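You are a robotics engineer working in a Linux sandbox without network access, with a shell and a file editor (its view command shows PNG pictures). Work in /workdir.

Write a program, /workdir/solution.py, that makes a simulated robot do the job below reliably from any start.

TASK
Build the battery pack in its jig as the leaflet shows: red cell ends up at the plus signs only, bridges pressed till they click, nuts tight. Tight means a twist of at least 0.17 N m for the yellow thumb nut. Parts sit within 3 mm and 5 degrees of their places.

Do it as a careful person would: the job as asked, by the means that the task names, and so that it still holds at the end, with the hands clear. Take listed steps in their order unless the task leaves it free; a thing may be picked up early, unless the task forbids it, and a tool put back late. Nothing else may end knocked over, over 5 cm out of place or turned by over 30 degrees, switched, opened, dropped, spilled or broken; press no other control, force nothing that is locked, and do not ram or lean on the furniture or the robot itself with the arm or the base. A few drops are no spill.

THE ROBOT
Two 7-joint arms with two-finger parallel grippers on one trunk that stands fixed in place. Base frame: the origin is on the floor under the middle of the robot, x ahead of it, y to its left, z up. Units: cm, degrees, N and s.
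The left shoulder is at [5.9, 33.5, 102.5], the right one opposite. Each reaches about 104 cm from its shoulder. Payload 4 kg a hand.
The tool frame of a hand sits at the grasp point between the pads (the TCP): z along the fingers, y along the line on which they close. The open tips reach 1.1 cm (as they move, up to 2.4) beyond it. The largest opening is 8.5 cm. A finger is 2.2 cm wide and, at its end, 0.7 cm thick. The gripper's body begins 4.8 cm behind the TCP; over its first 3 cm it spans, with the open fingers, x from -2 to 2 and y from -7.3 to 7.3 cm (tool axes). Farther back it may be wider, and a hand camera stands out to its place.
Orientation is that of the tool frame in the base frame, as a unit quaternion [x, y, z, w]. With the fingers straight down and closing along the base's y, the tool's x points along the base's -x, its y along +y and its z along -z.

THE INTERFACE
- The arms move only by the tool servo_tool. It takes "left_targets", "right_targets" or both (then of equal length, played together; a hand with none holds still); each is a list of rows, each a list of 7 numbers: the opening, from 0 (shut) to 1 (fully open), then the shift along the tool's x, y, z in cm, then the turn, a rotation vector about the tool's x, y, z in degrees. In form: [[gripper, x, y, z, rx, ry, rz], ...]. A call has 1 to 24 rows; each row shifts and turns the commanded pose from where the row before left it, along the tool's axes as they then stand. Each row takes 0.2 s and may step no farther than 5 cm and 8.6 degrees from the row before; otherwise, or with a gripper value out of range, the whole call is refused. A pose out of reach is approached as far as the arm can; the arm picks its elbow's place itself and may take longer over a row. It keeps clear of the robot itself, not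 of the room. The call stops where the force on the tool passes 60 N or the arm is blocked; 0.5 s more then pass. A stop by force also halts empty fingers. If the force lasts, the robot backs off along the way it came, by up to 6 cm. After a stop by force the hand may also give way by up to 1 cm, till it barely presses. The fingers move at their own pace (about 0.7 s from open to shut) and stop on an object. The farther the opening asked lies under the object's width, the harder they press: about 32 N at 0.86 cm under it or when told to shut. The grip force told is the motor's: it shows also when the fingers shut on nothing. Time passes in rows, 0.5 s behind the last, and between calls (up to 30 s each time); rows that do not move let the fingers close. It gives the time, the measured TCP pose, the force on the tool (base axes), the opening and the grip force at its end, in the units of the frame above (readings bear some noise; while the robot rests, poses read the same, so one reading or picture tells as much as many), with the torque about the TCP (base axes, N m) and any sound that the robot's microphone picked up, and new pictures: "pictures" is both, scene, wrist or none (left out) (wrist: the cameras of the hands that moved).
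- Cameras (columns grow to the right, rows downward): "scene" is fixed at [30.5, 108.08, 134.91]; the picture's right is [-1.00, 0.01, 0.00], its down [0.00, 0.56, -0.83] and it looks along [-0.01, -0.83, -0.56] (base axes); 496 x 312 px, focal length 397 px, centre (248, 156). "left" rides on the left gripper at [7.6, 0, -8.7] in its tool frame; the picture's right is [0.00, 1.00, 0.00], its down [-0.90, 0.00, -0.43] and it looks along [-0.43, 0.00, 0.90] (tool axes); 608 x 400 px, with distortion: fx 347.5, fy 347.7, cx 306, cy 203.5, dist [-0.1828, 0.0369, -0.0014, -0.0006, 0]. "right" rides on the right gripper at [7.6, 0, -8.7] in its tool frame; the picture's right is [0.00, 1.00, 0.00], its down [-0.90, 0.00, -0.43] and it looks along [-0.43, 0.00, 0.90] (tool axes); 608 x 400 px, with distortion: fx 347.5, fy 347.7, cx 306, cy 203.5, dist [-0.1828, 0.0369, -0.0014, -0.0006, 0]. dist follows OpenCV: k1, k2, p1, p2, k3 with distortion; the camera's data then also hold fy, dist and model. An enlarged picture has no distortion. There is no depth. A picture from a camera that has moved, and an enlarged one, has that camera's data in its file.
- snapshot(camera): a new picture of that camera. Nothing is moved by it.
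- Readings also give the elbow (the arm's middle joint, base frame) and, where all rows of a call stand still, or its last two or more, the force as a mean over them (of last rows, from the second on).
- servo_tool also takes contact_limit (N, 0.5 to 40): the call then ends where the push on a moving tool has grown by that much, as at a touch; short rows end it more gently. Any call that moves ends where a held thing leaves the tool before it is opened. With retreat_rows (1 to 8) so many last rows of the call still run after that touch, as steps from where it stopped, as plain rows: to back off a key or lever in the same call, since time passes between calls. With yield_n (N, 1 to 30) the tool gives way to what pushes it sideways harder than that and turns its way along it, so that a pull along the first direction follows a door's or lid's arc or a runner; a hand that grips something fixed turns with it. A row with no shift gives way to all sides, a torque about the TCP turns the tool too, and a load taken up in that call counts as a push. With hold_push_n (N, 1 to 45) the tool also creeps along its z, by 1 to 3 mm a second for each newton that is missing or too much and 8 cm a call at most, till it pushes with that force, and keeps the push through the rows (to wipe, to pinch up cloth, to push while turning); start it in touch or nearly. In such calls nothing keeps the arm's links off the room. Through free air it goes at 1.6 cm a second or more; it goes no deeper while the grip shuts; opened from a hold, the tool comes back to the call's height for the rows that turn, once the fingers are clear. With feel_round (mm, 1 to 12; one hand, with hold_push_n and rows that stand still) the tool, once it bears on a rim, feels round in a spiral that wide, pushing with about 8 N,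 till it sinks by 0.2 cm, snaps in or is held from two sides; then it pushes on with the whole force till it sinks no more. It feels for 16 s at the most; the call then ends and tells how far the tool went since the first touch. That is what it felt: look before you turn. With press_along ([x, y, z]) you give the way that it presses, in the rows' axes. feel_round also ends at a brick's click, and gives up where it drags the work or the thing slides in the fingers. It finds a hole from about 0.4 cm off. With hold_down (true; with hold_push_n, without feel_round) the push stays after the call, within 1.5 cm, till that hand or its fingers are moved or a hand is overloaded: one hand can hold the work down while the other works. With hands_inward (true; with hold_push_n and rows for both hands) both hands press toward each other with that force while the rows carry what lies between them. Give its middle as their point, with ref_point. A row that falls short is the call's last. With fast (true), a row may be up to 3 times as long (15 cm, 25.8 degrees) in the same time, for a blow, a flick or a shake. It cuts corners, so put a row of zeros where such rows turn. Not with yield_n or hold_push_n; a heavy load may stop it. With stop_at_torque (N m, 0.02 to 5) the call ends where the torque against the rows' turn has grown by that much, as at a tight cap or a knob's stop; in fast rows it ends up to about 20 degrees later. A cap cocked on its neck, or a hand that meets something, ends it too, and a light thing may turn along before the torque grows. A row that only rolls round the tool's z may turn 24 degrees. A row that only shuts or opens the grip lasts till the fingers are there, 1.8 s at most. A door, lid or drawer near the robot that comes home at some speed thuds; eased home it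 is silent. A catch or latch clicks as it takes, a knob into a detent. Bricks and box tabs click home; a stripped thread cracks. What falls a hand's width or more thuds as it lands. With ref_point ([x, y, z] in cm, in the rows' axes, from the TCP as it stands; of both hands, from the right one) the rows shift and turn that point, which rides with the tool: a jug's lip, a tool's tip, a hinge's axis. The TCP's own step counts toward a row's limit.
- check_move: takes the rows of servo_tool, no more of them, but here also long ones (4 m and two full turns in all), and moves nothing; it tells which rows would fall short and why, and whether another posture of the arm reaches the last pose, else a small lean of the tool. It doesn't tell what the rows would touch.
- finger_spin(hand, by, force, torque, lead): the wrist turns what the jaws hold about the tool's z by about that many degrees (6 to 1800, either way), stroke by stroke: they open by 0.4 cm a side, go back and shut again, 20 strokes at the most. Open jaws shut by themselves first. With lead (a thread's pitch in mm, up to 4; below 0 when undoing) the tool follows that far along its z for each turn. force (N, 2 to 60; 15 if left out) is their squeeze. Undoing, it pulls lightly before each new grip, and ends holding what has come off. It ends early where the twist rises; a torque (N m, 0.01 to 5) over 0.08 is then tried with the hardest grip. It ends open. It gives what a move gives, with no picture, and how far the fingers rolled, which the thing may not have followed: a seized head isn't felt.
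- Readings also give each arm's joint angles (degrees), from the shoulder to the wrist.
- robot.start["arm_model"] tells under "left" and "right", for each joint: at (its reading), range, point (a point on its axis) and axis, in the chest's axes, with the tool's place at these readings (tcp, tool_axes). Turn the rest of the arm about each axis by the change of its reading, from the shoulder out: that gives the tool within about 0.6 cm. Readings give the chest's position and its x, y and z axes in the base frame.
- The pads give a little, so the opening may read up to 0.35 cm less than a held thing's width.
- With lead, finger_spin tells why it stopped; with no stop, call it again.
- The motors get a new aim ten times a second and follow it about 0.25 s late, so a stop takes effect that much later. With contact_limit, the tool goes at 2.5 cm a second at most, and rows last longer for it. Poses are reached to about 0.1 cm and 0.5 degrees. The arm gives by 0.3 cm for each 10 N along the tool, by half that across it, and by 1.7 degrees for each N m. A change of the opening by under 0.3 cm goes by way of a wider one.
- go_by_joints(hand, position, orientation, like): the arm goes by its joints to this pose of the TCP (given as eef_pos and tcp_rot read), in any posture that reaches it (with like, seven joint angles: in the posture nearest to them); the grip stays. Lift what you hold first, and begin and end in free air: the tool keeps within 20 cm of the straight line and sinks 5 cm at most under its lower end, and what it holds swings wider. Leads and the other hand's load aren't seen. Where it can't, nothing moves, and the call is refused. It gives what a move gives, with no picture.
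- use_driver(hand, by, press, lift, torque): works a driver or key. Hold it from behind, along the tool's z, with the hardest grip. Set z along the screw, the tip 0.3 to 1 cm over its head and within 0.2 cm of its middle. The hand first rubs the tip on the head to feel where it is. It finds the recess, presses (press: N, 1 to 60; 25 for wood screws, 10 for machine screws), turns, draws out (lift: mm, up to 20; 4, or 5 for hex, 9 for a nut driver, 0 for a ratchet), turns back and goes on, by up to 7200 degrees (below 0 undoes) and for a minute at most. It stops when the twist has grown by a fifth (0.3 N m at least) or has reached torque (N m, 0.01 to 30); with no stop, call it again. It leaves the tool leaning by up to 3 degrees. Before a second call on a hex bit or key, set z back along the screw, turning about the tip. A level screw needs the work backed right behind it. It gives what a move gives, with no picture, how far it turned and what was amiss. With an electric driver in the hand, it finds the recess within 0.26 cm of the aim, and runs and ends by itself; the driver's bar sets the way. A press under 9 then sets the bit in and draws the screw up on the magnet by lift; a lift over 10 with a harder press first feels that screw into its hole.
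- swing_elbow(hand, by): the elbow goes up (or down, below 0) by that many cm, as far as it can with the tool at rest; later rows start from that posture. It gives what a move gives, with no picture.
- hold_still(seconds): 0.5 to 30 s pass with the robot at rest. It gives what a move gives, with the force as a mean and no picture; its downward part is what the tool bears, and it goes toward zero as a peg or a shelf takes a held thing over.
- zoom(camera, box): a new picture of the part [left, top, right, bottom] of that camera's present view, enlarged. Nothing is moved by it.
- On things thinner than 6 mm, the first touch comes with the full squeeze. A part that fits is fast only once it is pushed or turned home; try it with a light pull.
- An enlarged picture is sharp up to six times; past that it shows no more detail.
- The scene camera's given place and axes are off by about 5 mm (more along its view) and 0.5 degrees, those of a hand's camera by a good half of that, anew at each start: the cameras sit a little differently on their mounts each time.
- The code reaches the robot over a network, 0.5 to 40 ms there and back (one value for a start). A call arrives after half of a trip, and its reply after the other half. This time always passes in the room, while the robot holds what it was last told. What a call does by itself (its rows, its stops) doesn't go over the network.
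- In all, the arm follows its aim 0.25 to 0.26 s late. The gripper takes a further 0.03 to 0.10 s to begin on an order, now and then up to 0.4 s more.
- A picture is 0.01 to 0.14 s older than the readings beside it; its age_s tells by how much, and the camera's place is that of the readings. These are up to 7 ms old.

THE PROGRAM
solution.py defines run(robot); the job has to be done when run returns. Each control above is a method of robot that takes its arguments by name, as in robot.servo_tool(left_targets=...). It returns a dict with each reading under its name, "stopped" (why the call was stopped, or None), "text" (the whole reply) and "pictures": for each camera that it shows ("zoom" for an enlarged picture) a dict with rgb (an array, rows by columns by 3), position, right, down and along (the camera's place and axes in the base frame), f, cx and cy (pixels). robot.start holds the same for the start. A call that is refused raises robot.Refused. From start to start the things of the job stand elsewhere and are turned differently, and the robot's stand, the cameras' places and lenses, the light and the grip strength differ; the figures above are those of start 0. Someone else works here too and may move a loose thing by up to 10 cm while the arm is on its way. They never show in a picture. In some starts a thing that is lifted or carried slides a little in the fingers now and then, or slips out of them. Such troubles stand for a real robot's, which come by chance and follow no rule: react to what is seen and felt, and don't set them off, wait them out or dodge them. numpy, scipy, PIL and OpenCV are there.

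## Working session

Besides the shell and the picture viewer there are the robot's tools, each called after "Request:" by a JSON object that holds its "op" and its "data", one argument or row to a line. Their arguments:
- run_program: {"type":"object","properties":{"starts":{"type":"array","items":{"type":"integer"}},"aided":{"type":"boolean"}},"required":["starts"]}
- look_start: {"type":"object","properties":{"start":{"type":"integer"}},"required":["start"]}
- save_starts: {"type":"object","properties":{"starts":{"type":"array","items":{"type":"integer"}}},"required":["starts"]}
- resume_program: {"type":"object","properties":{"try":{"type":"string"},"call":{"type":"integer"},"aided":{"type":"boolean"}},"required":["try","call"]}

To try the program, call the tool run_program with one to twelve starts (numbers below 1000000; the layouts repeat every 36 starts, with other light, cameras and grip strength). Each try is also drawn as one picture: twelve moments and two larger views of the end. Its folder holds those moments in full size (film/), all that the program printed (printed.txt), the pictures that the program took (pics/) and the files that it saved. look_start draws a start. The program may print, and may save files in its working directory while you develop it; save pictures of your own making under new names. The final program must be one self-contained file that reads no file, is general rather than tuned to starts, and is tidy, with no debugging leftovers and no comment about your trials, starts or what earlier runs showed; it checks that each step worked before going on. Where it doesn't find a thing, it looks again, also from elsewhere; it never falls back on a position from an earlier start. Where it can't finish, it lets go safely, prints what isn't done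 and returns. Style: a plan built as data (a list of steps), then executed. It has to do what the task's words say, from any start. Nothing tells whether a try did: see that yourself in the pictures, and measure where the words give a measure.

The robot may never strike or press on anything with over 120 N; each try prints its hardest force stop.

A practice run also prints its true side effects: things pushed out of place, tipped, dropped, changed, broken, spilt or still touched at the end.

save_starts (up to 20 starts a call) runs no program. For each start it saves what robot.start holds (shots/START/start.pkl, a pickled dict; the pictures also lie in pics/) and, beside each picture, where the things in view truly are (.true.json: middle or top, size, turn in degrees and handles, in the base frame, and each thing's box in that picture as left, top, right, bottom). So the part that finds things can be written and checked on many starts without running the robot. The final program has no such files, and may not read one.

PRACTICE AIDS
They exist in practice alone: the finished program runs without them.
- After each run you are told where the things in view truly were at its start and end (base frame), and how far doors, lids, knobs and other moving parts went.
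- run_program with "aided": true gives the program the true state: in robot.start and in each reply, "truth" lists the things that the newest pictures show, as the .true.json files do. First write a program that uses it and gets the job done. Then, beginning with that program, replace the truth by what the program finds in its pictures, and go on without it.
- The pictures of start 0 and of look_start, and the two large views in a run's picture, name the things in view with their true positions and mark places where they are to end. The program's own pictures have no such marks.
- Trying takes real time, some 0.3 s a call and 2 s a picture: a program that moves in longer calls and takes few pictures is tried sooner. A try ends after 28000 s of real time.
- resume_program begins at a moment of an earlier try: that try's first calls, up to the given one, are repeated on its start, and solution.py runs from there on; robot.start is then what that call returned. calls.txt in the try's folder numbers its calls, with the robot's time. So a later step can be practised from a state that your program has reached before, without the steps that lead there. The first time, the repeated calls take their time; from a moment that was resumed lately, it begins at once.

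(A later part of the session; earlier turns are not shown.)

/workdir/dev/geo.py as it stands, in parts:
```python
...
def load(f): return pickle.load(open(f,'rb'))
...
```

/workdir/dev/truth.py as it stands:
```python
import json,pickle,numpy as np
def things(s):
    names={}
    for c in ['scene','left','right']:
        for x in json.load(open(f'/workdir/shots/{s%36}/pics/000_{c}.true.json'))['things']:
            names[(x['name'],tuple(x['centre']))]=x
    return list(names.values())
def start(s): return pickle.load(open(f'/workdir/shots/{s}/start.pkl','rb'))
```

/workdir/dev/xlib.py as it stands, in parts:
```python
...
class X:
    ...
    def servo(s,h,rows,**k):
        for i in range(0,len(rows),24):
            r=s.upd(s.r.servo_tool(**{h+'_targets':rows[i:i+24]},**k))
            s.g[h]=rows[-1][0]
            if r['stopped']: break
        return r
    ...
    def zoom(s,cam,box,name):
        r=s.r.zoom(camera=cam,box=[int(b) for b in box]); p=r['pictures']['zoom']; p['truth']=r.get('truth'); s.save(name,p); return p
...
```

View /workdir/m.png

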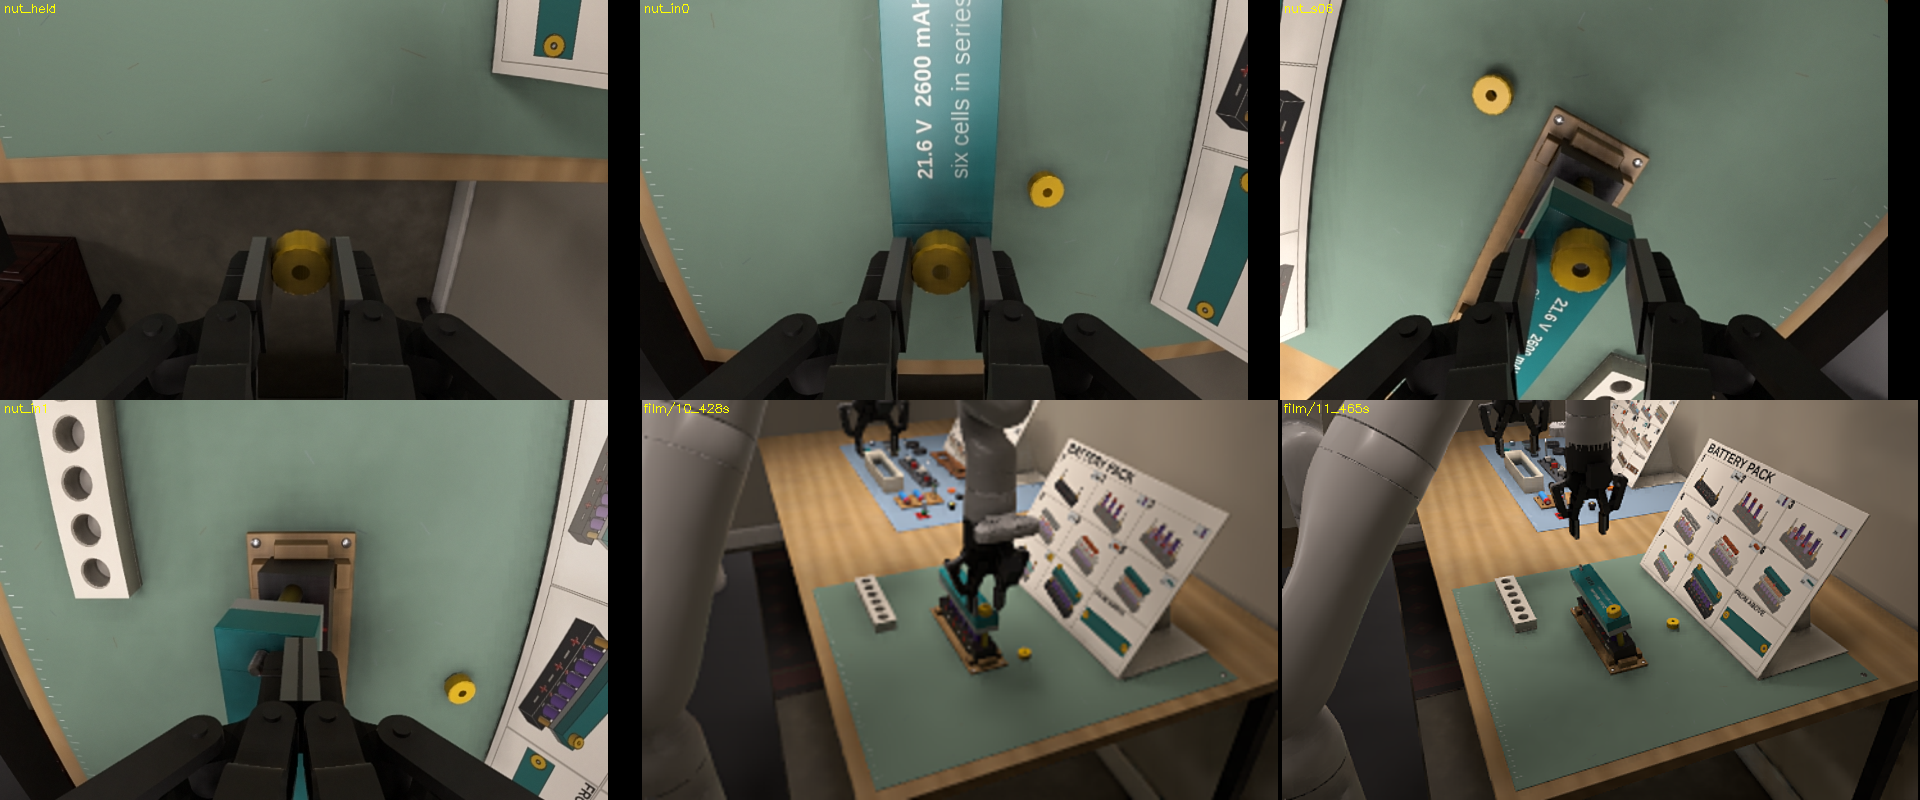

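```bash
cd /workdir
mkdir -p src; cat > src/10_math.py <<'E'

# ---------------------------------------------------------------- poses

UP = np.array([0.0, 0.0, 1.0])
FINGERS_DOWN = np.diag([-1.0, 1.0, -1.0])


class Trouble(Exception):
    """A step did not go as planned; it may be tried again."""


def unit(v):
    v = np.asarray(v, float)
    return v / np.maximum(np.linalg.norm(v, axis=-1, keepdims=True), 1e-9)


def rot(vector):
    """The matrix of a rotation vector in degrees."""
    return cv2.Rodrigues(np.radians(np.asarray(vector, float)))[0]


def rotvec(matrix):
    return Rotation.from_matrix(matrix).as_rotvec(degrees=True)


def pose(place=(0, 0, 0), turn=np.eye(3)):
    T = np.eye(4)
    T[:3, :3], T[:3, 3] = turn, place
    return T


def flat(x, y, z, yaw=0.0):
    return pose((x, y, z), rot(UP * yaw))


def shifted(T, by):
    return pose(T[:3, 3] + by, T[:3, :3])


def inverse(T):
    return pose(-T[:3, :3].T @ T[:3, 3], T[:3, :3].T)


def apply(T, points):
    return np.asarray(points, float) @ T[:3, :3].T + T[:3, 3]


def turned(T, vector, about):
    """T turned by a rotation vector about a point, both in the base frame."""
    R = rot(vector)
    return pose(about + R @ (T[:3, 3] - about), R @ T[:3, :3])


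def heading(v):
    return math.degrees(math.atan2(v[1], v[0]))


def bearing(degrees):
    return np.array([math.cos(math.radians(degrees)), math.sin(math.radians(degrees)), 0.0])


def wrap(angle, period=360.0):
    return (angle + period / 2) % period - period / 2


def angle_between(a, b):
    return math.degrees(math.acos(np.clip(unit(a) @ unit(b), -1, 1)))


def swing(a, b):
    """The shortest rotation vector that takes direction a to direction b."""
    return unit(np.cross(a, b)) * angle_between(a, b)


def gap_xy(a, b):
    return float(np.hypot(a[0] - b[0], a[1] - b[1]))


def tool_turn(yaw, pitch=0.0):
    """Fingers down, the camera opposite to yaw; a pitch above 0 lifts the camera's side."""
    return rot(UP * yaw) @ FINGERS_DOWN @ rot((0, pitch, 0))
E
cat > src/30_arm.py <<'E'

# ---------------------------------------------------------------- the arms

MAX_GAP = 8.5
ROW_CM, ROW_DEG, ROLL_DEG, MAX_ROWS = 4.5, 8.3, 23.0, 24
CAMERA_AT = np.array([7.6, 0.0, -8.7])
CAMERA_LOOKS = unit([-0.43, 0.0, 0.90])


class Arm:
    """One arm: what it can reach, and its moves as rows for the servo."""

    def __init__(self, robot, side):
        self.robot, self.side = robot, side
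        self.readings = dict(robot.start)
        model = robot.start["arm_model"][side]
        chest = pose(robot.start["chest position"], np.array(robot.start["chest axes"]).T)
        joints = apply(chest, model["point"])
        self.shoulder = np.array([*joints[0, :2], joints[1, 2]])
        self.upper = np.linalg.norm(joints[3] - joints[1])
        self.fore = np.linalg.norm(joints[5] - joints[3])
        self.hand = np.linalg.norm(apply(chest, model["tcp"]) - joints[5])
        self.span = self.upper + self.fore - 0.6
        self.bend_limit = model["range"][5][1] - 4.0
        self.roll_sign = np.sign(np.dot(model["axis"][6], model["tool_axes"][2]))
        self.aim = self.tool
        self.opening = min(self.gap, MAX_GAP)
        self.camera_error = np.zeros(6)
        self.calibrated = False

    def read(self, name):
        return self.readings[f"{self.side}_{name}"]

    @property
    def tool(self):
        return pose(self.read("eef_pos"), Rotation.from_quat(self.read("tcp_rot")).as_matrix())

    @property
    def gap(self):
        return self.read("finger_gap")

    @property
    def force(self):
        return np.array(self.read("ft_force"))

    def wrist(self, T):
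        return T[:3, 3] - self.hand * T[:3, 2]

    def elbow(self, T):
        """The elbow's highest place for this pose of the tool."""
        line = self.wrist(T) - self.shoulder
        length = np.clip(np.linalg.norm(line), 12.0, self.upper + self.fore - 1e-3)
        along = (self.upper ** 2 - self.fore ** 2 + length ** 2) / (2 * length)
        line = unit(line)
        return self.shoulder + along * line + math.sqrt(self.upper ** 2 - along ** 2) * unit(UP - line[2] * line)

    def roll(self, T):
        """The last joint's angle about the tool's z: 0 with the camera away from the elbow."""
        forearm = T[:3, :3].T @ (self.wrist(T) - self.elbow(T))
        return -heading(forearm)

    def reaches(self, T, spare=0.0, roll_limit=152.0):
        wrist = self.wrist(T)
        if not 29.0 < np.linalg.norm(wrist - self.shoulder) <= self.span - spare + 1e-6:
            return False
        bend = angle_between(wrist - self.elbow(T), T[:3, 2])
        return 8.0 < bend < self.bend_limit and abs(self.roll(T)) < roll_limit

    def within_reach(self, T):
        """T, drawn level toward the shoulder as far as the arm's length asks for."""
        line = self.wrist(T) - self.shoulder
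        excess = np.hypot(*line[:2]) - math.sqrt(max(self.span ** 2 - line[2] ** 2, 0.0))
        return shifted(T, -max(excess, 0.0) * unit(line * (1, 1, 0)))

    def split(self, T):
        """A pose as wrist place, lean and yaw, the yaw counted from the last joint's end stop."""
        lean = swing(-UP, T[:3, 2])
        yaw = heading((rot(-lean) @ T[:3, :3] @ FINGERS_DOWN)[:, 0])
        wrist = self.wrist(T)
        stop = heading(wrist - self.shoulder)
        if T is self.aim:
            expected = 180.0 - self.roll_sign * self.read("joint angles")[6]
        else:
            expected = 180.0 - self.roll(T)
        return np.array([*wrist, *lean, stop + expected + wrap(yaw - stop - expected)])

    def join(self, state):
        R = rot(state[3:6]) @ tool_turn(state[6])
        return pose(state[:3] + self.hand * R[:, 2], R)

    def route(self, corners):
        """Poses a row apart through the corners; the wrist goes straight and never winds up."""
        states = [self.split(T) for T in corners]
        legs = []
        for a, b in zip(states, states[1:]):
            way = max(np.linalg.norm(self.join(b)[:3, 3] - self.join(a)[:3, 3]) / ROW_CM,
                      np.linalg.norm((b - a)[:3]) / (1.5 * ROW_CM))
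            legs.append((a, b, way, np.linalg.norm((b - a)[3:]) / ROW_DEG))
        poses = []
        for a, b, way, turn in legs:
            rows = max(way, turn)
            if rows < 0.01:
                continue
            ease = min(0.5 / rows, 0.5) if way > 0.4 else 0.0
            shares = np.linspace(ease / 2, 1 - ease / 2, math.ceil(rows) + 1)
            poses += [self.join(a + s * (b - a)) for s in sorted({*shares, 1.0} - {0.0})]
        return poses

    def rows(self, poses, gap):
        rows, last = [], self.aim
        for T in poses:
            step = inverse(last) @ T
            turn = rotvec(step[:3, :3])
            rolls = np.abs(step[:3, 3]).max() < 1e-6 and np.abs(turn[:2]).max() < 1e-6
            count = max(1, math.ceil(np.linalg.norm(step[:3, 3]) / (ROW_CM + 0.4)),
                        math.ceil(np.linalg.norm(turn) / (ROLL_DEG if rolls else ROW_DEG + 0.25)))
            for i in range(count):
                shift = rot(-turn * i / count) @ step[:3, 3] / count
                rows.append([round(float(v), 5) + 0.0 for v in (gap / MAX_GAP, *shift, *(turn / count))])
            last = T
        return rows

    def note(self, reply):
        self.readings.update(reply)
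        return reply

    def follow(self, poses, gap=None, **options):
        """Go through the poses. Gives the last reply, with all that was heard in its text."""
        self.opening = self.opening if gap is None else gap
        rows, texts = self.rows(poses, self.opening), []
        for first in range(0, len(rows), MAX_ROWS):
            reply = self.note(self.robot.servo_tool(
                **{f"{self.side}_targets": rows[first:first + MAX_ROWS]}, **options))
            texts.append(reply["text"])
            if reply["stopped"]:
                break
        reply["text"] = "\n".join(texts)
        miss = inverse(poses[-1]) @ self.tool
        self.arrived = np.linalg.norm(miss[:3, 3]) < 0.6 and np.linalg.norm(rotvec(miss[:3, :3])) < 2.0
        if "is now the measured one" in reply["text"] or not self.arrived and not reply["stopped"]:
            self.aim = self.tool
        elif reply["stopped"] or "hold_push_n" in options:
            nearest = min(poses, key=lambda T: np.linalg.norm(T[:3] - self.tool[:3]))
            turn = nearest[:3, :3] if "stop_at_torque" not in options else self.tool[:3, :3]
            self.aim = pose(self.tool[:3, 3], turn)
        else:
            self.aim = poses[-1]
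        return reply

    def go(self, *corners, gap=None):
        reply = self.follow(self.route([self.aim, *corners]) + [corners[-1]], gap)
        if reply["stopped"] or not self.arrived:
            raise Trouble(f"the {self.side} hand fell short: {reply['stopped'] or 'out of reach'}")
        return reply

    def grip(self, gap):
        return self.follow([self.aim], gap)

    def viewpoint(self, target, yaw, distance, pitch=0.0):
        """The tool's pose from which the hand's camera has the target in its middle."""
        R = tool_turn(yaw, pitch)
        return pose(target - R @ (CAMERA_AT + distance * CAMERA_LOOKS), R)
E
cat > src/00_head.py <<'E'
"""Builds the six-cell battery pack in its jig. Units: cm, degrees, N, s."""

import itertools
import math
from dataclasses import dataclass, field

import cv2
import numpy as np
from scipy.optimize import least_squares
from scipy.spatial.transform import Rotation
E
cat > build.sh <<'E'
#!/bin/bash
cd /workdir; python3 - <<'P'
import glob
parts=[open(f).read().strip('\n') for f in sorted(glob.glob('src/*.py'))]
open('dev/sol.py','w').write('\n\n\n'.join(parts)+'\n')
P
E
chmod +x build.sh; ./build.sh
cat > solution.py <<'E'
import sys,time,pickle; sys.path.insert(0,'/workdir/dev')
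from sol import *
import truth
def run(robot):
    t0=time.time()
    A={s:Arm(robot,s) for s in('left','right')}
    b=[t for t in robot.start['truth'] if t['name']=='pack base'][0]
    L=robot.start['left_eef_pos']
    s=min(range(36),key=lambda s:np.linalg.norm(np.array(truth.start(s)['left_eef_pos'])-L))
    T=truth.things(s); data=[]; tp=0
    def snap(a,tag,box=None):
        nonlocal tp
        t=time.time()
        r=robot.snapshot(camera=a.side) if box is None else robot.zoom(camera=a.side,box=box)
        p=list(r['pictures'].values())[0]; p.update(tag=tag,side=a.side,tool=a.tool,q=a.read('joint angles'),gap=a.gap,aim=a.aim); data.append(p); tp+=time.time()-t
    def go(a,*c,**k):
        try: a.go(*c,**k)
        except Trouble as e: print(e,[l for l in a.readings['text'].split('\n') if 'row' in l],a.read('joint angles'),a.roll(c[-1]))
    B=np.array([*b['centre'][:2],77.7])
    park={'left':pose((30,50,112),tool_turn(-10)),'right':pose((30,-50,112),tool_turn(10))}
    for side,y in(('right',-1),('left',1)):
        a=A[side]
        go(a,pose((38,22*y,120),tool_turn(10*y))); snap(a,'over')
        park[side]=pose((30,48*y,112),tool_turn(70*y))
        go(a,park[side]); snap(a,'park')
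    for side,y in(('right',-1),('left',1)):
        a=A[side]; az=heading(B-a.shoulder)
        for rel,pitch in((45,0),(110,0),(180,15),(250,0),(315,0)):
            V=a.viewpoint(B,az+rel*y,30,pitch)
            for k in range(12):
                if a.reaches(V): break
                V=turned(V,-4*bearing(az+90),B)
            else: continue
            go(a,V); snap(a,'base'); snap(a,'basez',[154,103,458,303])
        n=0
        for t in T:
            if t['name'] in('purple cell','link bridge') and side=='left' or t['name'] in('cell spacer','pack hood','yellow thumb nut') and side=='right':
                c=np.array([*t['centre'][:2],t['foot_top_z'][1]]); az=heading(c-a.shoulder)
                yaw=az+(200 if t['size'][0]<3 else (t['yaw']-az-90)%180+90)
                V=a.within_reach(pose(c+UP*(9 if 'cell'in t['name'] and t['size'][0]<3 else 14),tool_turn(yaw)))
                if not a.reaches(V): continue
                n+=1
                if t['name']=='purple cell' and n%2==0 and n>2: continue
                go(a,V,gap=4.5 if t['size'][0]<5 else 6); snap(a,t['name'])
        go(a,a.within_reach(shifted(a.aim,UP*12)),park[side],gap=8.5)
    pickle.dump(dict(pics=data,truth=T,start=robot.start,s=s),open('data.pkl','wb'))
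    print('real',round(time.time()-t0),'pics',len(data),round(tp),time.ctime(t0))
E
```

```text
(no output)
```

Request:
{"op": "run_program", "data": {
  "starts": [0,5,7,12],
  "aided": true
}}

```text
start 0: the program ran to its end; ended at 89 s after 64 calls; force stops 0; side effects: none; picture: runs/012_start0/film.png
truly, at the start (base frame, cm): purple cell middle [24.1, 52.9, 77.4], turned 81.0 degrees; purple cell middle [32.5, 54.0, 77.8], turned -90.0 degrees; purple cell middle [26.8, 40.6, 77.4], turned 17.0 degrees; purple cell middle [32.5, 48.4, 77.8], turned -90.0 degrees; purple cell middle [35.6, 42.1, 77.4], turned -64.0 degrees; purple cell middle [32.5, 45.6, 77.8], turned -90.0 degrees; cell spacer middle [23.4, 17.4, 74.7], turned 86.0 degrees; pack hood middle [34.2, 18.2, 75.1], turned -78.0 degrees; link bridge middle [42.3, 47.9, 74.9], turned -52.0 degrees; link bridge middle [45.2, 56.2, 74.9], turned 50.0 degrees; link bridge middle [50.7, 58.3, 74.9], turned 95.0 degrees; yellow thumb nut middle [43.8, 15.3, 74.9], turned 175.0 degrees; yellow thumb nut middle [48.1, 10.3, 74.9], turned 61.0 degrees; pack base middle [45.5, 31.5, 79.9], turned -90.0 degrees
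truly, at the end (base frame, cm): purple cell middle [24.1, 52.9, 77.4], turned 81.0 degrees; purple cell middle [32.5, 54.0, 77.8], turned -90.0 degrees; purple cell middle [26.8, 40.6, 77.4], turned 17.0 degrees; purple cell middle [32.5, 48.4, 77.8], turned -90.0 degrees; purple cell middle [35.6, 42.1, 77.4], turned -64.0 degrees; purple cell middle [32.5, 45.6, 77.8], turned -90.0 degrees; cell spacer middle [23.4, 17.4, 74.7], turned 86.0 degrees; pack hood middle [34.2, 18.2, 75.1], turned -78.0 degrees; link bridge middle [42.3, 47.9, 74.9], turned -52.0 degrees; link bridge middle [45.2, 56.2, 74.9], turned 50.0 degrees; link bridge middle [50.7, 58.3, 74.9], turned 95.0 degrees; yellow thumb nut middle [43.8, 15.3, 74.9], turned 175.0 degrees; yellow thumb nut middle [48.1, 10.3, 74.9], turned 61.0 degrees; pack base middle [45.5, 31.5, 79.9], turned -90.0 degrees
real 110 pics 35 38 Tue Dec 22 15:06:53 2026

start 5: the program ran to its end; ended at 88 s after 64 calls; force stops 0; side effects: none; picture: runs/012_start5/film.png
truly, at the start (base frame, cm): purple cell middle [68.6, 6.4, 77.4], turned 131.0 degrees; purple cell middle [71.8, 18.7, 77.8], turned -135.0 degrees; purple cell middle [59.3, -0.1, 77.4], turned -35.0 degrees; purple cell middle [67.8, 14.8, 77.8], turned -135.0 degrees; purple cell middle [59.6, 15.0, 77.4], turned -68.0 degrees; purple cell middle [65.8, 12.8, 77.8], turned -135.0 degrees; cell spacer middle [48.7, 2.2, 74.7], turned 71.0 degrees; pack hood middle [45.9, -20.4, 75.1], turned -43.0 degrees; link bridge middle [81.8, 11.1, 74.9], turned -120.0 degrees; link bridge middle [78.4, -6.3, 74.9], turned 67.0 degrees; link bridge middle [97.5, 1.5, 74.8], turned -144.0 degrees; yellow thumb nut middle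 [52.3, -14.6, 74.9], turned 37.0 degrees; yellow thumb nut middle [55.9, -20.3, 74.9], turned 21.0 degrees; pack base middle [65.1, -6.4, 79.9], turned -135.0 degrees; leaflet middle [84.1, -22.5, 87.5], turned -131.0 degrees
truly, at the end (base frame, cm): purple cell middle [68.6, 6.4, 77.4], turned 131.0 degrees; purple cell middle [71.8, 18.7, 77.8], turned -135.0 degrees; purple cell middle [59.3, -0.1, 77.4], turned -35.0 degrees; purple cell middle [67.8, 14.8, 77.8], turned -135.0 degrees; purple cell middle [59.6, 15.0, 77.4], turned -68.0 degrees; purple cell middle [65.8, 12.8, 77.8], turned -135.0 degrees; cell spacer middle [48.7, 2.2, 74.7], turned 71.0 degrees; pack hood middle [45.9, -20.4, 75.1], turned -43.0 degrees; link bridge middle [81.8, 11.1, 74.9], turned -120.0 degrees; link bridge middle [78.4, -6.3, 74.9], turned 67.0 degrees; link bridge middle [97.5, 1.5, 74.8], turned -144.0 degrees; yellow thumb nut middle [52.3, -14.6, 74.9], turned 37.0 degrees; yellow thumb nut middle [55.9, -20.3, 74.9], turned 21.0 degrees
real 112 pics 35 37 Tue Dec 22 15:06:52 2026

start 7: the program ran to its end; ended at 79 s after 64 calls; force stops 0; side effects: none; picture: runs/012_start7/film.png
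truly, at the start (base frame, cm): purple cell middle [40.6, 19.9, 77.4], turned 85.0 degrees; purple cell middle [47.5, 19.0, 77.8], turned -90.0 degrees; purple cell middle [51.4, -2.3, 77.4], turned -149.0 degrees; purple cell middle [47.5, 13.4, 77.8], turned -90.0 degrees; purple cell middle [43.0, -0.2, 77.4], turned -144.0 degrees; purple cell middle [47.5, 10.6, 77.8], turned -90.0 degrees; cell spacer middle [42.4, -20.1, 74.7], turned -95.0 degrees; pack hood middle [58.6, -26.4, 75.1], turned 8.0 degrees; link bridge middle [60.1, 17.3, 74.9], turned 177.0 degrees; link bridge middle [68.2, 23.1, 74.9], turned 20.0 degrees; link bridge middle [63.9, 11.2, 74.9], turned -131.0 degrees; yellow thumb nut middle [59.2, -17.3, 74.9], turned -80.0 degrees; yellow thumb nut middle [65.5, -17.3, 74.9], turned 84.0 degrees; pack base middle [60.5, -3.5, 79.9], turned -90.0 degrees; amplifier board middle [69.9, 50.5, 77.3], turned -90.0 degrees
truly, at the end (base frame, cm): purple cell middle [40.6, 19.9, 77.4], turned 85.0 degrees; purple cell middle [47.5, 19.0, 77.8], turned -90.0 degrees; purple cell middle [51.4, -2.3, 77.4], turned -149.0 degrees; purple cell middle [47.5, 13.4, 77.8], turned -90.0 degrees; purple cell middle [43.0, -0.2, 77.4], turned -144.0 degrees; purple cell middle [47.5, 10.6, 77.8], turned -90.0 degrees; cell spacer middle [42.4, -20.1, 74.7], turned -95.0 degrees; pack hood middle [58.6, -26.4, 75.1], turned 8.0 degrees; link bridge middle [60.1, 17.3, 74.9], turned 177.0 degrees; link bridge middle [68.2, 23.1, 74.9], turned 20.0 degrees; link bridge middle [63.9, 11.2, 74.9], turned -131.0 degrees; yellow thumb nut middle [59.2, -17.3, 74.9], turned -80.0 degrees; yellow thumb nut middle [65.5, -17.3, 74.9], turned 84.0 degrees
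real 102 pics 35 36 Tue Dec 22 15:06:53 2026

start 12: the program ran to its end; ended at 80 s after 63 calls; force stops 0; side effects: none; picture: runs/012_start12/film.png
truly, at the start (base frame, cm): purple cell middle [69.3, 12.5, 77.4], turned -38.0 degrees; purple cell middle [68.2, 22.3, 77.8], turned -135.0 degrees; purple cell middle [59.4, 27.9, 77.4], turned -73.0 degrees; purple cell middle [64.3, 18.3, 77.8], turned -135.0 degrees; purple cell middle [55.8, 2.9, 77.4], turned -16.0 degrees; purple cell middle [62.3, 16.3, 77.8], turned -135.0 degrees; cell spacer middle [43.4, -0.6, 74.7], turned -24.0 degrees; pack hood middle [47.6, -20.9, 75.1], turned 139.0 degrees; link bridge middle [76.4, 18.7, 74.9], turned -105.0 degrees; link bridge middle [74.5, -4.4, 74.9], turned -125.0 degrees; link bridge middle [84.0, 11.6, 74.9], turned 73.0 degrees; yellow thumb nut middle [35.3, -8.2, 74.9], turned -170.0 degrees; yellow thumb nut middle [55.7, -14.9, 74.9], turned 11.0 degrees; pack base middle [61.5, -2.8, 79.9], turned -135.0 degrees; leaflet middle [83.2, -22.0, 87.5], turned -139.0 degrees
truly, at the end (base frame, cm): purple cell middle [69.3, 12.5, 77.4], turned -38.0 degrees; purple cell middle [68.2, 22.3, 77.8], turned -135.0 degrees; purple cell middle [59.4, 27.9, 77.4], turned -73.0 degrees; purple cell middle [64.3, 18.3, 77.8], turned -135.0 degrees; purple cell middle [55.8, 2.9, 77.4], turned -16.0 degrees; purple cell middle [62.3, 16.3, 77.8], turned -135.0 degrees; cell spacer middle [43.4, -0.6, 74.7], turned -24.0 degrees; pack hood middle [47.6, -20.9, 75.1], turned 139.0 degrees; link bridge middle [76.4, 18.7, 74.9], turned -105.0 degrees; link bridge middle [74.5, -4.4, 74.9], turned -125.0 degrees; link bridge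 middle [84.0, 11.6, 74.9], turned 73.0 degrees; yellow thumb nut middle [35.3, -8.2, 74.9], turned -170.0 degrees; yellow thumb nut middle [55.7, -14.9, 74.9], turned 11.0 degrees
real 103 pics 35 36 Tue Dec 22 15:06:52 2026
```

```bash
cd /workdir; ls runs; cat runs/01[2-5]*/printed.txt | cut -c1-250
```

```text
003_start3
004_start11
005_start11
006_start11
007_start11
008_start11
009_start11
010_start11
011_start11
012_start0
012_start12
012_start5
012_start7
real 110 pics 35 38 Tue Dec 22 15:06:53 2026
real 103 pics 35 36 Tue Dec 22 15:06:52 2026
real 112 pics 35 37 Tue Dec 22 15:06:52 2026
real 102 pics 35 36 Tue Dec 22 15:06:53 2026
```

```bash
cd /workdir
cat > dev/show.py <<'E'
import cv2,numpy as np
def sheet(ims,nc,out='/workdir/m.png',sc=1,labels=None,rgb=True):
    h=max(i.shape[0] for i in ims);w=max(i.shape[1] for i in ims);res=[]
    for k,i in enumerate(ims):
        if i.ndim==2: i=np.dstack([i]*3)
        a=np.zeros((h,w,3),np.uint8);a[:i.shape[0],:i.shape[1]]=i[:,:,::-1] if rgb else i
        a=cv2.resize(a,None,fx=sc,fy=sc,interpolation=cv2.INTER_AREA if sc<1 else cv2.INTER_CUBIC)
        if labels: cv2.putText(a,str(labels[k]),(3,12),0,0.45,(0,255,255),1)
        res.append(a)
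    while len(res)%nc: res.append(np.zeros_like(res[0]))
    cv2.imwrite(out,np.vstack([np.hstack(res[i:i+nc]) for i in range(0,len(res),nc)]))
E
cat > t.py <<'E'
import sys,pickle; sys.path.insert(0,'dev')
from show import *
from sol import *
np.set_printoptions(precision=2,suppress=True,linewidth=200)
d=pickle.load(open('runs/012_start5/data.pkl','rb'))
P=[p for p in d['pics']]
sel=[p for p in P if p['tag']!='basez'][:25]
sel=sel[:4]+sel[4:9:2]+[p for p in P if p['tag']=='basez'][1:3]+sel[9:14:2]+[p for p in P if p['tag'] in('purple cell','link bridge')][2:6]
sheet([p['rgb'] for p in sel],4,sc=0.75,labels=[p['side']+p['tag'] for p in sel])
class R: start=d['start']
A={s:Arm(R,s) for s in('left','right')}
for p in P[::2]:
    a=A[p['side']];e=inverse(p['aim'])@p['tool']
    print(p['side'][0],p['tag'][:5],p['q'],round(a.roll(p['tool'])*a.roll_sign),e[:3,3],rotvec(e[:3,:3]))
E
python3 t.py
```

```text
r over [-18.5, 7.2, -44.3, 72.8, 5.1, 101.9, 145.5] 151 [-0.08  0.2   0.08] [-0.12 -0.1  -0.13]
l over [-24.1, 8.5, -52.4, 72.3, 7.0, 102.4, 143.5] 151 [-0.06 -0.21 -0.05] [-0.1  -0.12  0.13]
r base [14.2, 50.5, -36.1, 51.6, 27.1, 84.5, 117.4] 131 [-0.19  0.23  0.12] [-0.11  0.02  0.08]
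r base [23.5, 58.6, -22.2, 29.1, 19.0, 93.9, 59.9] 66 [-0.11  0.02  0.01] [-0.24 -0.09  0.1 ]
r base [18.8, 40.0, -10.3, 65.7, 8.1, 59.6, -4.7] 0 [-0.02  0.16  0.04] [0.01 0.28 0.01]
r base [21.0, 57.2, 5.1, 29.8, -4.1, 93.0, -64.3] -66 [ 0.04 -0.04  0.18] [0.09 0.21 0.03]
r base [27.1, 45.9, 15.6, 53.6, -11.1, 81.7, -125.4] -132 [-0.08  0.01 -0.  ] [ 0.16 -0.03  0.17]
r cell  [24.8, 44.2, -27.6, 75.3, 20.8, 65.6, 16.5] 31 [0.06 0.16 0.17] [-0.03 -0.16  0.22]
r yello [8.8, 35.8, -20.6, 88.4, 14.2, 58.4, 7.8] 19 [0.   0.07 0.17] [-0.07 -0.15  0.57]
l base [29.8, 62.6, -40.9, 24.7, 35.7, 97.9, 122.9] 132 [ 0.13 -0.12  0.12] [0.09 0.24 0.07]
l base [30.5, 58.7, -32.1, 32.0, 28.7, 85.6, 56.9] 66 [0.12 0.02 0.17] [-0.24  0.08  0.16]
l base [25.7, 51.9, -23.4, 44.7, 20.3, 71.3, -8.5] 0 [-0.01  0.05  0.1 ] [-0.19 -0.06  0.2 ]
l base [26.0, 56.6, -13.0, 32.4, 10.7, 83.8, -69.4] -66 [ 0.03 -0.03  0.06] [ 0.28 -0.14 -0.26]
l base [29.8, 59.2, -2.5, 25.8, 2.0, 95.0, -132.1] -132 [-0.02  0.07  0.15] [ 0.02 -0.16  0.13]
l purpl [18.9, 61.7, -16.0, 33.4, 13.9, 86.1, -24.5] -20 [-0.09  0.11  0.16] [-0.12 -0.23  0.2 ]
l purpl [23.6, 52.4, -21.0, 54.4, 17.1, 75.5, -29.4] -20 [ 0.07  0.23 -0.08] [ 0.02  0.23 -0.24]
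l link  [15.5, 69.4, -3.6, 14.8, 3.2, 95.9, -76.2] -76 [ 0.04 -0.05  0.09] [ 0.11 -0.2   0.25]
l link  [18.5, 69.0, -3.4, 15.5, 3.1, 95.3, -55.5] -55 [-0.02  0.06  0.04] [-0.22 -0.07 -0.11]
```

View /workdir/m.png

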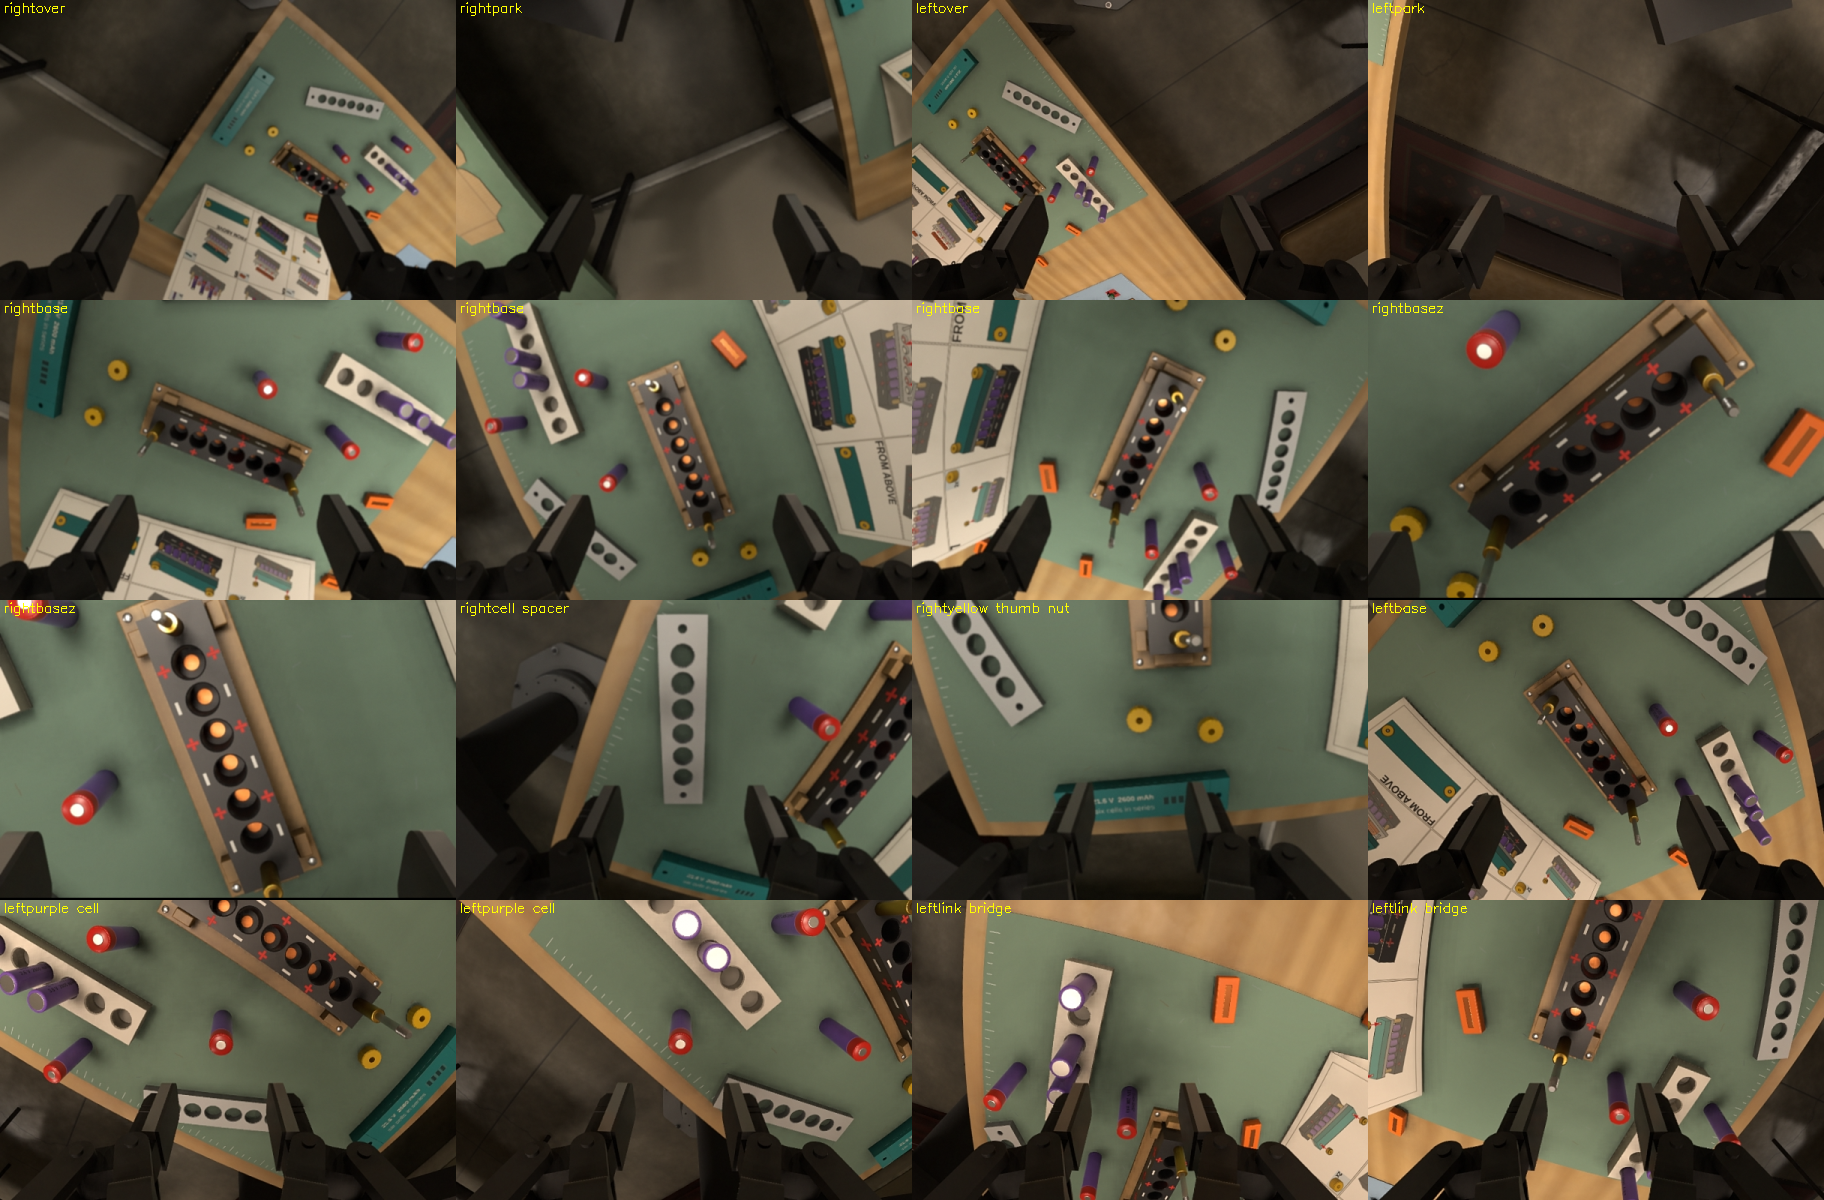

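```bash
cd /workdir; cat > src/20_view.py <<'E'

# ---------------------------------------------------------------- pictures


class View:
    """A picture with its camera, whose place is corrected by the mount's known error."""

    def __init__(self, picture, error=np.zeros(6)):
        self.rgb = picture["rgb"]
        self.size = self.rgb.shape[1], self.rgb.shape[0]
        u, _, vt = np.linalg.svd(np.array([picture["right"], picture["down"], picture["along"]], float).T)
        self.given = pose(picture["position"], u @ vt)
        self.focal = np.array([picture["f"], picture.get("fy", picture["f"])], float)
        self.centre = np.array([picture["cx"], picture["cy"]], float) - PIXEL_MIDDLE
        self.dist = np.array(picture.get("dist", np.zeros(5)), float)
        self.correct(error)
        self.smooth = cv2.GaussianBlur(self.rgb.astype(np.float32), (0, 0), 0.7)
        self.hidden = np.zeros(self.rgb.shape[:2], np.uint8)
        self.masks = {}

    def correct(self, error):
        self.camera = self.given @ pose(error[:3], rot(error[3:]))
        self.eye = self.camera[:3, 3]

    def project(self, points):
        """Pixels of points; those behind the camera or far to its side land outside the picture."""
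        local = (np.asarray(points, float) - self.eye) @ self.camera[:3, :3]
        depth = np.maximum(local[..., 2], np.maximum(np.hypot(local[..., 0], local[..., 1]) / 2.0, 1e-3))
        x, y = local[..., 0] / depth, local[..., 1] / depth
        k1, k2, p1, p2, k3 = self.dist
        r2 = x * x + y * y
        bulge = 1 + r2 * (k1 + r2 * (k2 + r2 * k3))
        bent = np.stack([x * bulge + 2 * p1 * x * y + p2 * (r2 + 2 * x * x),
                         y * bulge + p1 * (r2 + 2 * y * y) + 2 * p2 * x * y], -1)
        return bent * self.focal + self.centre

    def rays(self, pixels):
        lens = np.array([[self.focal[0], 0, self.centre[0]], [0, self.focal[1], self.centre[1]], [0, 0, 1]])
        level = cv2.undistortPointsIter(np.array(pixels, float).reshape(-1, 1, 2), lens, self.dist, None, None,
                                        (cv2.TERM_CRITERIA_COUNT, 15, 0)).reshape(-1, 2)
        return np.column_stack([level, np.ones(len(level))]) @ self.camera[:3, :3].T

    def ground(self, pixels, z):
        """Where the rays of pixels meet the level z."""
        rays = self.rays(pixels)
        return self.eye + rays * ((z - self.eye[2]) / np.minimum(rays[:, 2], -0.02))[:, None]

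    def sample(self, image, pixels):
        grid = np.asarray(pixels, np.float32)
        rows = grid.reshape(-1, grid.shape[-2], 2)
        found = cv2.remap(image, rows, None, cv2.INTER_LINEAR, borderMode=cv2.BORDER_REPLICATE)
        return found.reshape(grid.shape[:-1] + image.shape[2:])

    def shows(self, pixels, border=2):
        pixels = np.asarray(pixels)
        inside = ((pixels >= border) & (pixels <= np.array(self.size) - 1 - border)).all(-1)
        index = np.clip(np.rint(pixels), 0, np.array(self.size) - 1).astype(int)
        return inside & (self.hidden[index[..., 1], index[..., 0]] == 0)

    def scale(self, point):
        """Pixels to a centimetre at that point."""
        return self.focal[0] / np.linalg.norm(point - self.eye)
E
sed -i 's/^class View:/PIXEL_MIDDLE = 0.5\n\n\nclass View:/' src/20_view.py; ./build.sh
cat > t.py <<'E'
import sys,pickle,glob; sys.path.insert(0,'dev')
from sol import *
import truth
from collections import defaultdict
np.set_printoptions(precision=2,suppress=True,linewidth=200)
S=defaultdict(list)
def add(v,T):
    hsv=cv2.cvtColor(v.smooth/255,cv2.COLOR_RGB2HSV)
    def s(n,P):
        uv=v.project(np.array(P,float))
        ok=v.shows(uv,5)&(uv[:,1]<245)
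        for u in uv[ok]:
            h=hsv[int(round(u[1])),int(round(u[0]))].copy()
            if n in('red','orange','wood','plus','jig') and h[0]>180: h[0]-=360
            S[n].append(h)
    for t in T:
        F=flat(*t['centre'],t['yaw']);n=t['name'];c=np.array(t['centre'])
        if n=='purple cell':
            d=unit((v.eye-c)*(1,1,0))
            if t['tilt']==0:
                s('red',[c+UP*3.25+0.65*d]); 
            if angle_between(v.eye-c,UP)>22: s('purple',[c+UP*1.2+0.9*d])
        if n=='link bridge': s('orange',apply(F,[(0,.65,.75),(0,-.65,.75)]))
        if n=='yellow thumb nut': s('yellow',apply(F,[(0,.7,.7),(0,-.7,.7)])); 
        if n=='pack hood': s('teal',apply(F,[(7.7,1.2,.9),(-7.7,-1.2,.9),(0,1.5,.9)]))
        if n=='cell spacer': s('grey',apply(F,[(7.7,1.2,.5),(-7.7,-1.2,.5),(0,1.5,.5)]))
        if n=='pack base':
            F=flat(*c[:2],0,t['yaw'])
            s('black',apply(F,[(0,1.4,77.7),(4.6,-1.4,77.7)])); s('mat',apply(F,[(13,0,74.2),(9,-7,74.2),(0,7,74.2)])); s('wood',apply(F,[(-36,-4,74),(-38,4,74)]))
            s('rack',apply(F,[(-15.5,-14.5,76.6),(-11,-11.5,76.6)])); s('jig',apply(F,[(0,-2.6,74.8),(3,-2.6,74.8)]))
        if n=='leaflet': s('board',apply(F,[(0,-9,-12),(10,-9,-12)]))
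for s in range(36):
    st=truth.start(s)
    for c in('left','right'): add(View(st['pictures'][c]),truth.things(s))
for f in glob.glob('runs/012*/data.pkl'):
    d=pickle.load(open(f,'rb'))
    for p in d['pics']:
        if p['tag']!='basez': add(View(p),d['truth'])
for n,a in S.items():
    a=np.array(a);print(f'{n:7}',len(a),'H',np.percentile(a[:,0],[3,10,50,90,97]).round(),'S',np.percentile(a[:,1],[3,10,50,90,97]),'V',np.percentile(a[:,2],[3,10,50,90,97]))
E
python3 t.py
```

```text
red     209 H [ 2.  3.  5.  8. 13.] S [0.29 0.38 0.57 0.78 0.85] V [0.38 0.44 0.66 0.84 0.91]
grey    233 H [24. 26. 34. 43. 62.] S [0.04 0.07 0.12 0.19 0.21] V [0.42 0.46 0.57 0.68 0.76]
teal    256 H [149. 160. 171. 176. 179.] S [0.17 0.22 0.51 0.62 0.64] V [0.25 0.29 0.39 0.52 0.61]
orange  268 H [17. 18. 20. 24. 27.] S [0.49 0.58 0.75 0.82 0.84] V [0.49 0.56 0.76 0.99 1.  ]
yellow  366 H [38. 39. 42. 44. 47.] S [0.58 0.63 0.76 0.86 0.9 ] V [0.39 0.45 0.64 0.8  0.92]
black   212 H [ 11.  17.  26.  37. 133.] S [0.05 0.08 0.15 0.25 0.29] V [0.12 0.14 0.2  0.33 0.42]
mat     317 H [ 44.  76.  94. 132. 171.] S [0.12 0.15 0.19 0.24 0.55] V [0.24 0.29 0.38 0.5  0.57]
wood    38 H [29. 30. 32. 33. 34.] S [0.41 0.41 0.46 0.51 0.52] V [0.52 0.54 0.61 0.84 0.93]
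rack    157 H [ 10.  27.  33.  95. 297.] S [0.08 0.13 0.19 0.28 0.45] V [0.32 0.47 0.69 0.83 0.93]
jig     258 H [ 8. 25. 30. 33. 35.] S [0.13 0.25 0.48 0.54 0.57] V [0.24 0.32 0.46 0.58 0.69]
purple  325 H [259. 266. 275. 292. 308.] S [0.19 0.3  0.4  0.47 0.51] V [0.19 0.21 0.27 0.37 0.43]
board   37 H [31. 31. 36. 39. 39.] S [0.15 0.15 0.22 0.28 0.29] V [0.43 0.47 0.62 0.69 0.74]
```

```bash
cd /workdir; cat > src/20_view.py <<'E'

# ---------------------------------------------------------------- pictures

PIXEL_MIDDLE = 0.5
MAT_RGB = np.array([0.80, 1.0, 0.88])
# hue from, hue to, least saturation, most saturation, least and most brightness against the mat's
COLOURS = {
    "mat": (105, 178, 0.11, 0.36, 0.35, 2.0),
    "wood": (22, 42, 0.25, 0.58, 0.6, 9.0),
    "purple": (235, 300, 0.28, 1.0, 0.15, 9.0),
    "red": (325, 372, 0.30, 1.0, 0.25, 9.0),
    "orange": (10, 27, 0.52, 1.0, 0.4, 9.0),
    "yellow": (35, 56, 0.52, 1.0, 0.35, 9.0),
    "teal": (172, 200, 0.33, 1.0, 0.2, 9.0),
    "pale": (0, 360, 0.0, 0.17, 1.08, 9.0),
    "dark": (0, 360, 0.0, 0.6, 0.0, 0.68),
}


class View:
    """A picture with its camera, whose place is corrected by the mount's known error."""

    def __init__(self, picture, error=np.zeros(6), mat=None):
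        self.rgb = picture["rgb"]
        self.size = self.rgb.shape[1], self.rgb.shape[0]
        u, _, vt = np.linalg.svd(np.array([picture["right"], picture["down"], picture["along"]], float).T)
        self.given = pose(picture["position"], u @ vt)
        self.focal = np.array([picture["f"], picture.get("fy", picture["f"])], float)
        self.centre = np.array([picture["cx"], picture["cy"]], float) - PIXEL_MIDDLE
        self.dist = np.array(picture.get("dist", np.zeros(5)), float)
        self.correct(error)
        self.hidden = np.zeros(self.rgb.shape[:2], np.uint8)
        smooth = cv2.GaussianBlur(self.rgb.astype(np.float32) / 255, (0, 0), 0.7)
        self.mat = self.mat_colour(smooth, mat)
        self.even = smooth * (MAT_RGB / self.mat).astype(np.float32)
        self.hsv = cv2.cvtColor(self.even, cv2.COLOR_RGB2HSV)

    @staticmethod
    def mat_colour(smooth, usual):
        """The green mat's colour in this picture: the measure of its brightness and colour cast."""
        pixels = smooth[::4, ::4]
        hue, saturation, value = cv2.split(cv2.cvtColor(np.ascontiguousarray(pixels), cv2.COLOR_RGB2HSV))
        green = (hue > 65) & (hue < 162) & (saturation > 0.1) & (saturation < 0.36) & (value > 0.18)
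        if green.mean() > 0.05:
            return np.median(pixels[green], axis=0)
        return np.array([0.34, 0.4, 0.33]) if usual is None else usual

    def correct(self, error):
        self.camera = self.given @ pose(error[:3], rot(error[3:]))
        self.eye = self.camera[:3, 3]

    def mask(self, *colours):
        hue, saturation, value = cv2.split(self.hsv)
        found = np.zeros(hue.shape, bool)
        for first, last, grey, full, dim, bright in (COLOURS[name] for name in colours):
            found |= (((hue - first) % 360 <= last - first) & (saturation >= grey) & (saturation <= full)
                      & (value >= dim) & (value <= bright))
        return (found & (self.hidden == 0)).astype(np.uint8)

    def project(self, points):
        """Pixels of points; those behind the camera or far to its side land outside the picture."""
        local = (np.asarray(points, float) - self.eye) @ self.camera[:3, :3]
        depth = np.maximum(local[..., 2], np.maximum(np.hypot(local[..., 0], local[..., 1]) / 2.0, 1e-3))
        x, y = local[..., 0] / depth, local[..., 1] / depth
        k1, k2, p1, p2, k3 = self.dist
        r2 = x * x + y * y
        bulge = 1 + r2 * (k1 + r2 * (k2 + r2 * k3))
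        bent = np.stack([x * bulge + 2 * p1 * x * y + p2 * (r2 + 2 * x * x),
                         y * bulge + p1 * (r2 + 2 * y * y) + 2 * p2 * x * y], -1)
        return bent * self.focal + self.centre

    def ground(self, pixels, z):
        """Where the rays of pixels meet the level z."""
        lens = np.array([[self.focal[0], 0, self.centre[0]], [0, self.focal[1], self.centre[1]], [0, 0, 1]])
        level = cv2.undistortPointsIter(np.array(pixels, float).reshape(-1, 1, 2), lens, self.dist, None, None,
                                        (cv2.TERM_CRITERIA_COUNT, 15, 0)).reshape(-1, 2)
        rays = np.column_stack([level, np.ones(len(level))]) @ self.camera[:3, :3].T
        return self.eye + rays * ((z - self.eye[2]) / np.minimum(rays[:, 2], -0.02))[:, None]

    def sample(self, image, pixels):
        grid = np.asarray(pixels, np.float32)
        rows = grid.reshape(-1, grid.shape[-2], 2)
        found = cv2.remap(image, rows, None, cv2.INTER_LINEAR, borderMode=cv2.BORDER_REPLICATE)
        return found.reshape(grid.shape[:-1] + image.shape[2:])

    def shows(self, pixels, border=2):
        pixels = np.asarray(pixels)
        inside = ((pixels >= border) & (pixels <= np.array(self.size) - 1 - border)).all(-1)
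        index = np.clip(np.rint(pixels), 0, np.array(self.size) - 1).astype(int)
        return inside & (self.hidden[index[..., 1], index[..., 0]] == 0)

    def scale(self, point):
        """Pixels to a centimetre at that point."""
        return self.focal[0] / np.linalg.norm(point - self.eye)
E
./build.sh
cat > t.py <<'E'
import sys,pickle,glob; sys.path.insert(0,'dev')
from sol import *
import truth
from show import sheet
C={'mat':(0,110,0),'wood':(110,80,40),'dark':(0,0,90),'pale':(255,255,255),'purple':(200,0,255),'red':(255,0,0),'orange':(255,140,0),'yellow':(255,255,0),'teal':(0,255,255)}
def paint(v):
    o=np.zeros_like(v.rgb)
    for k,c in C.items(): o[v.mask(k)>0]=c
    return o
ims=[]
for s,c in [(0,'right'),(2,'left'),(4,'left'),(7,'left'),(8,'right'),(9,'left'),(11,'left'),(13,'right'),(17,'left'),(20,'right'),(22,'left'),(26,'right'),(29,'left'),(31,'right')]:
    v=View(truth.start(s)['pictures'][c]); ims.append(paint(v))
d=pickle.load(open('runs/012_start7/data.pkl','rb'))
ims+=[paint(View(d['pics'][i])) for i in (7,15)]
sheet(ims,4,sc=0.72)
E
python3 t.py
```

```text
(no output)
```

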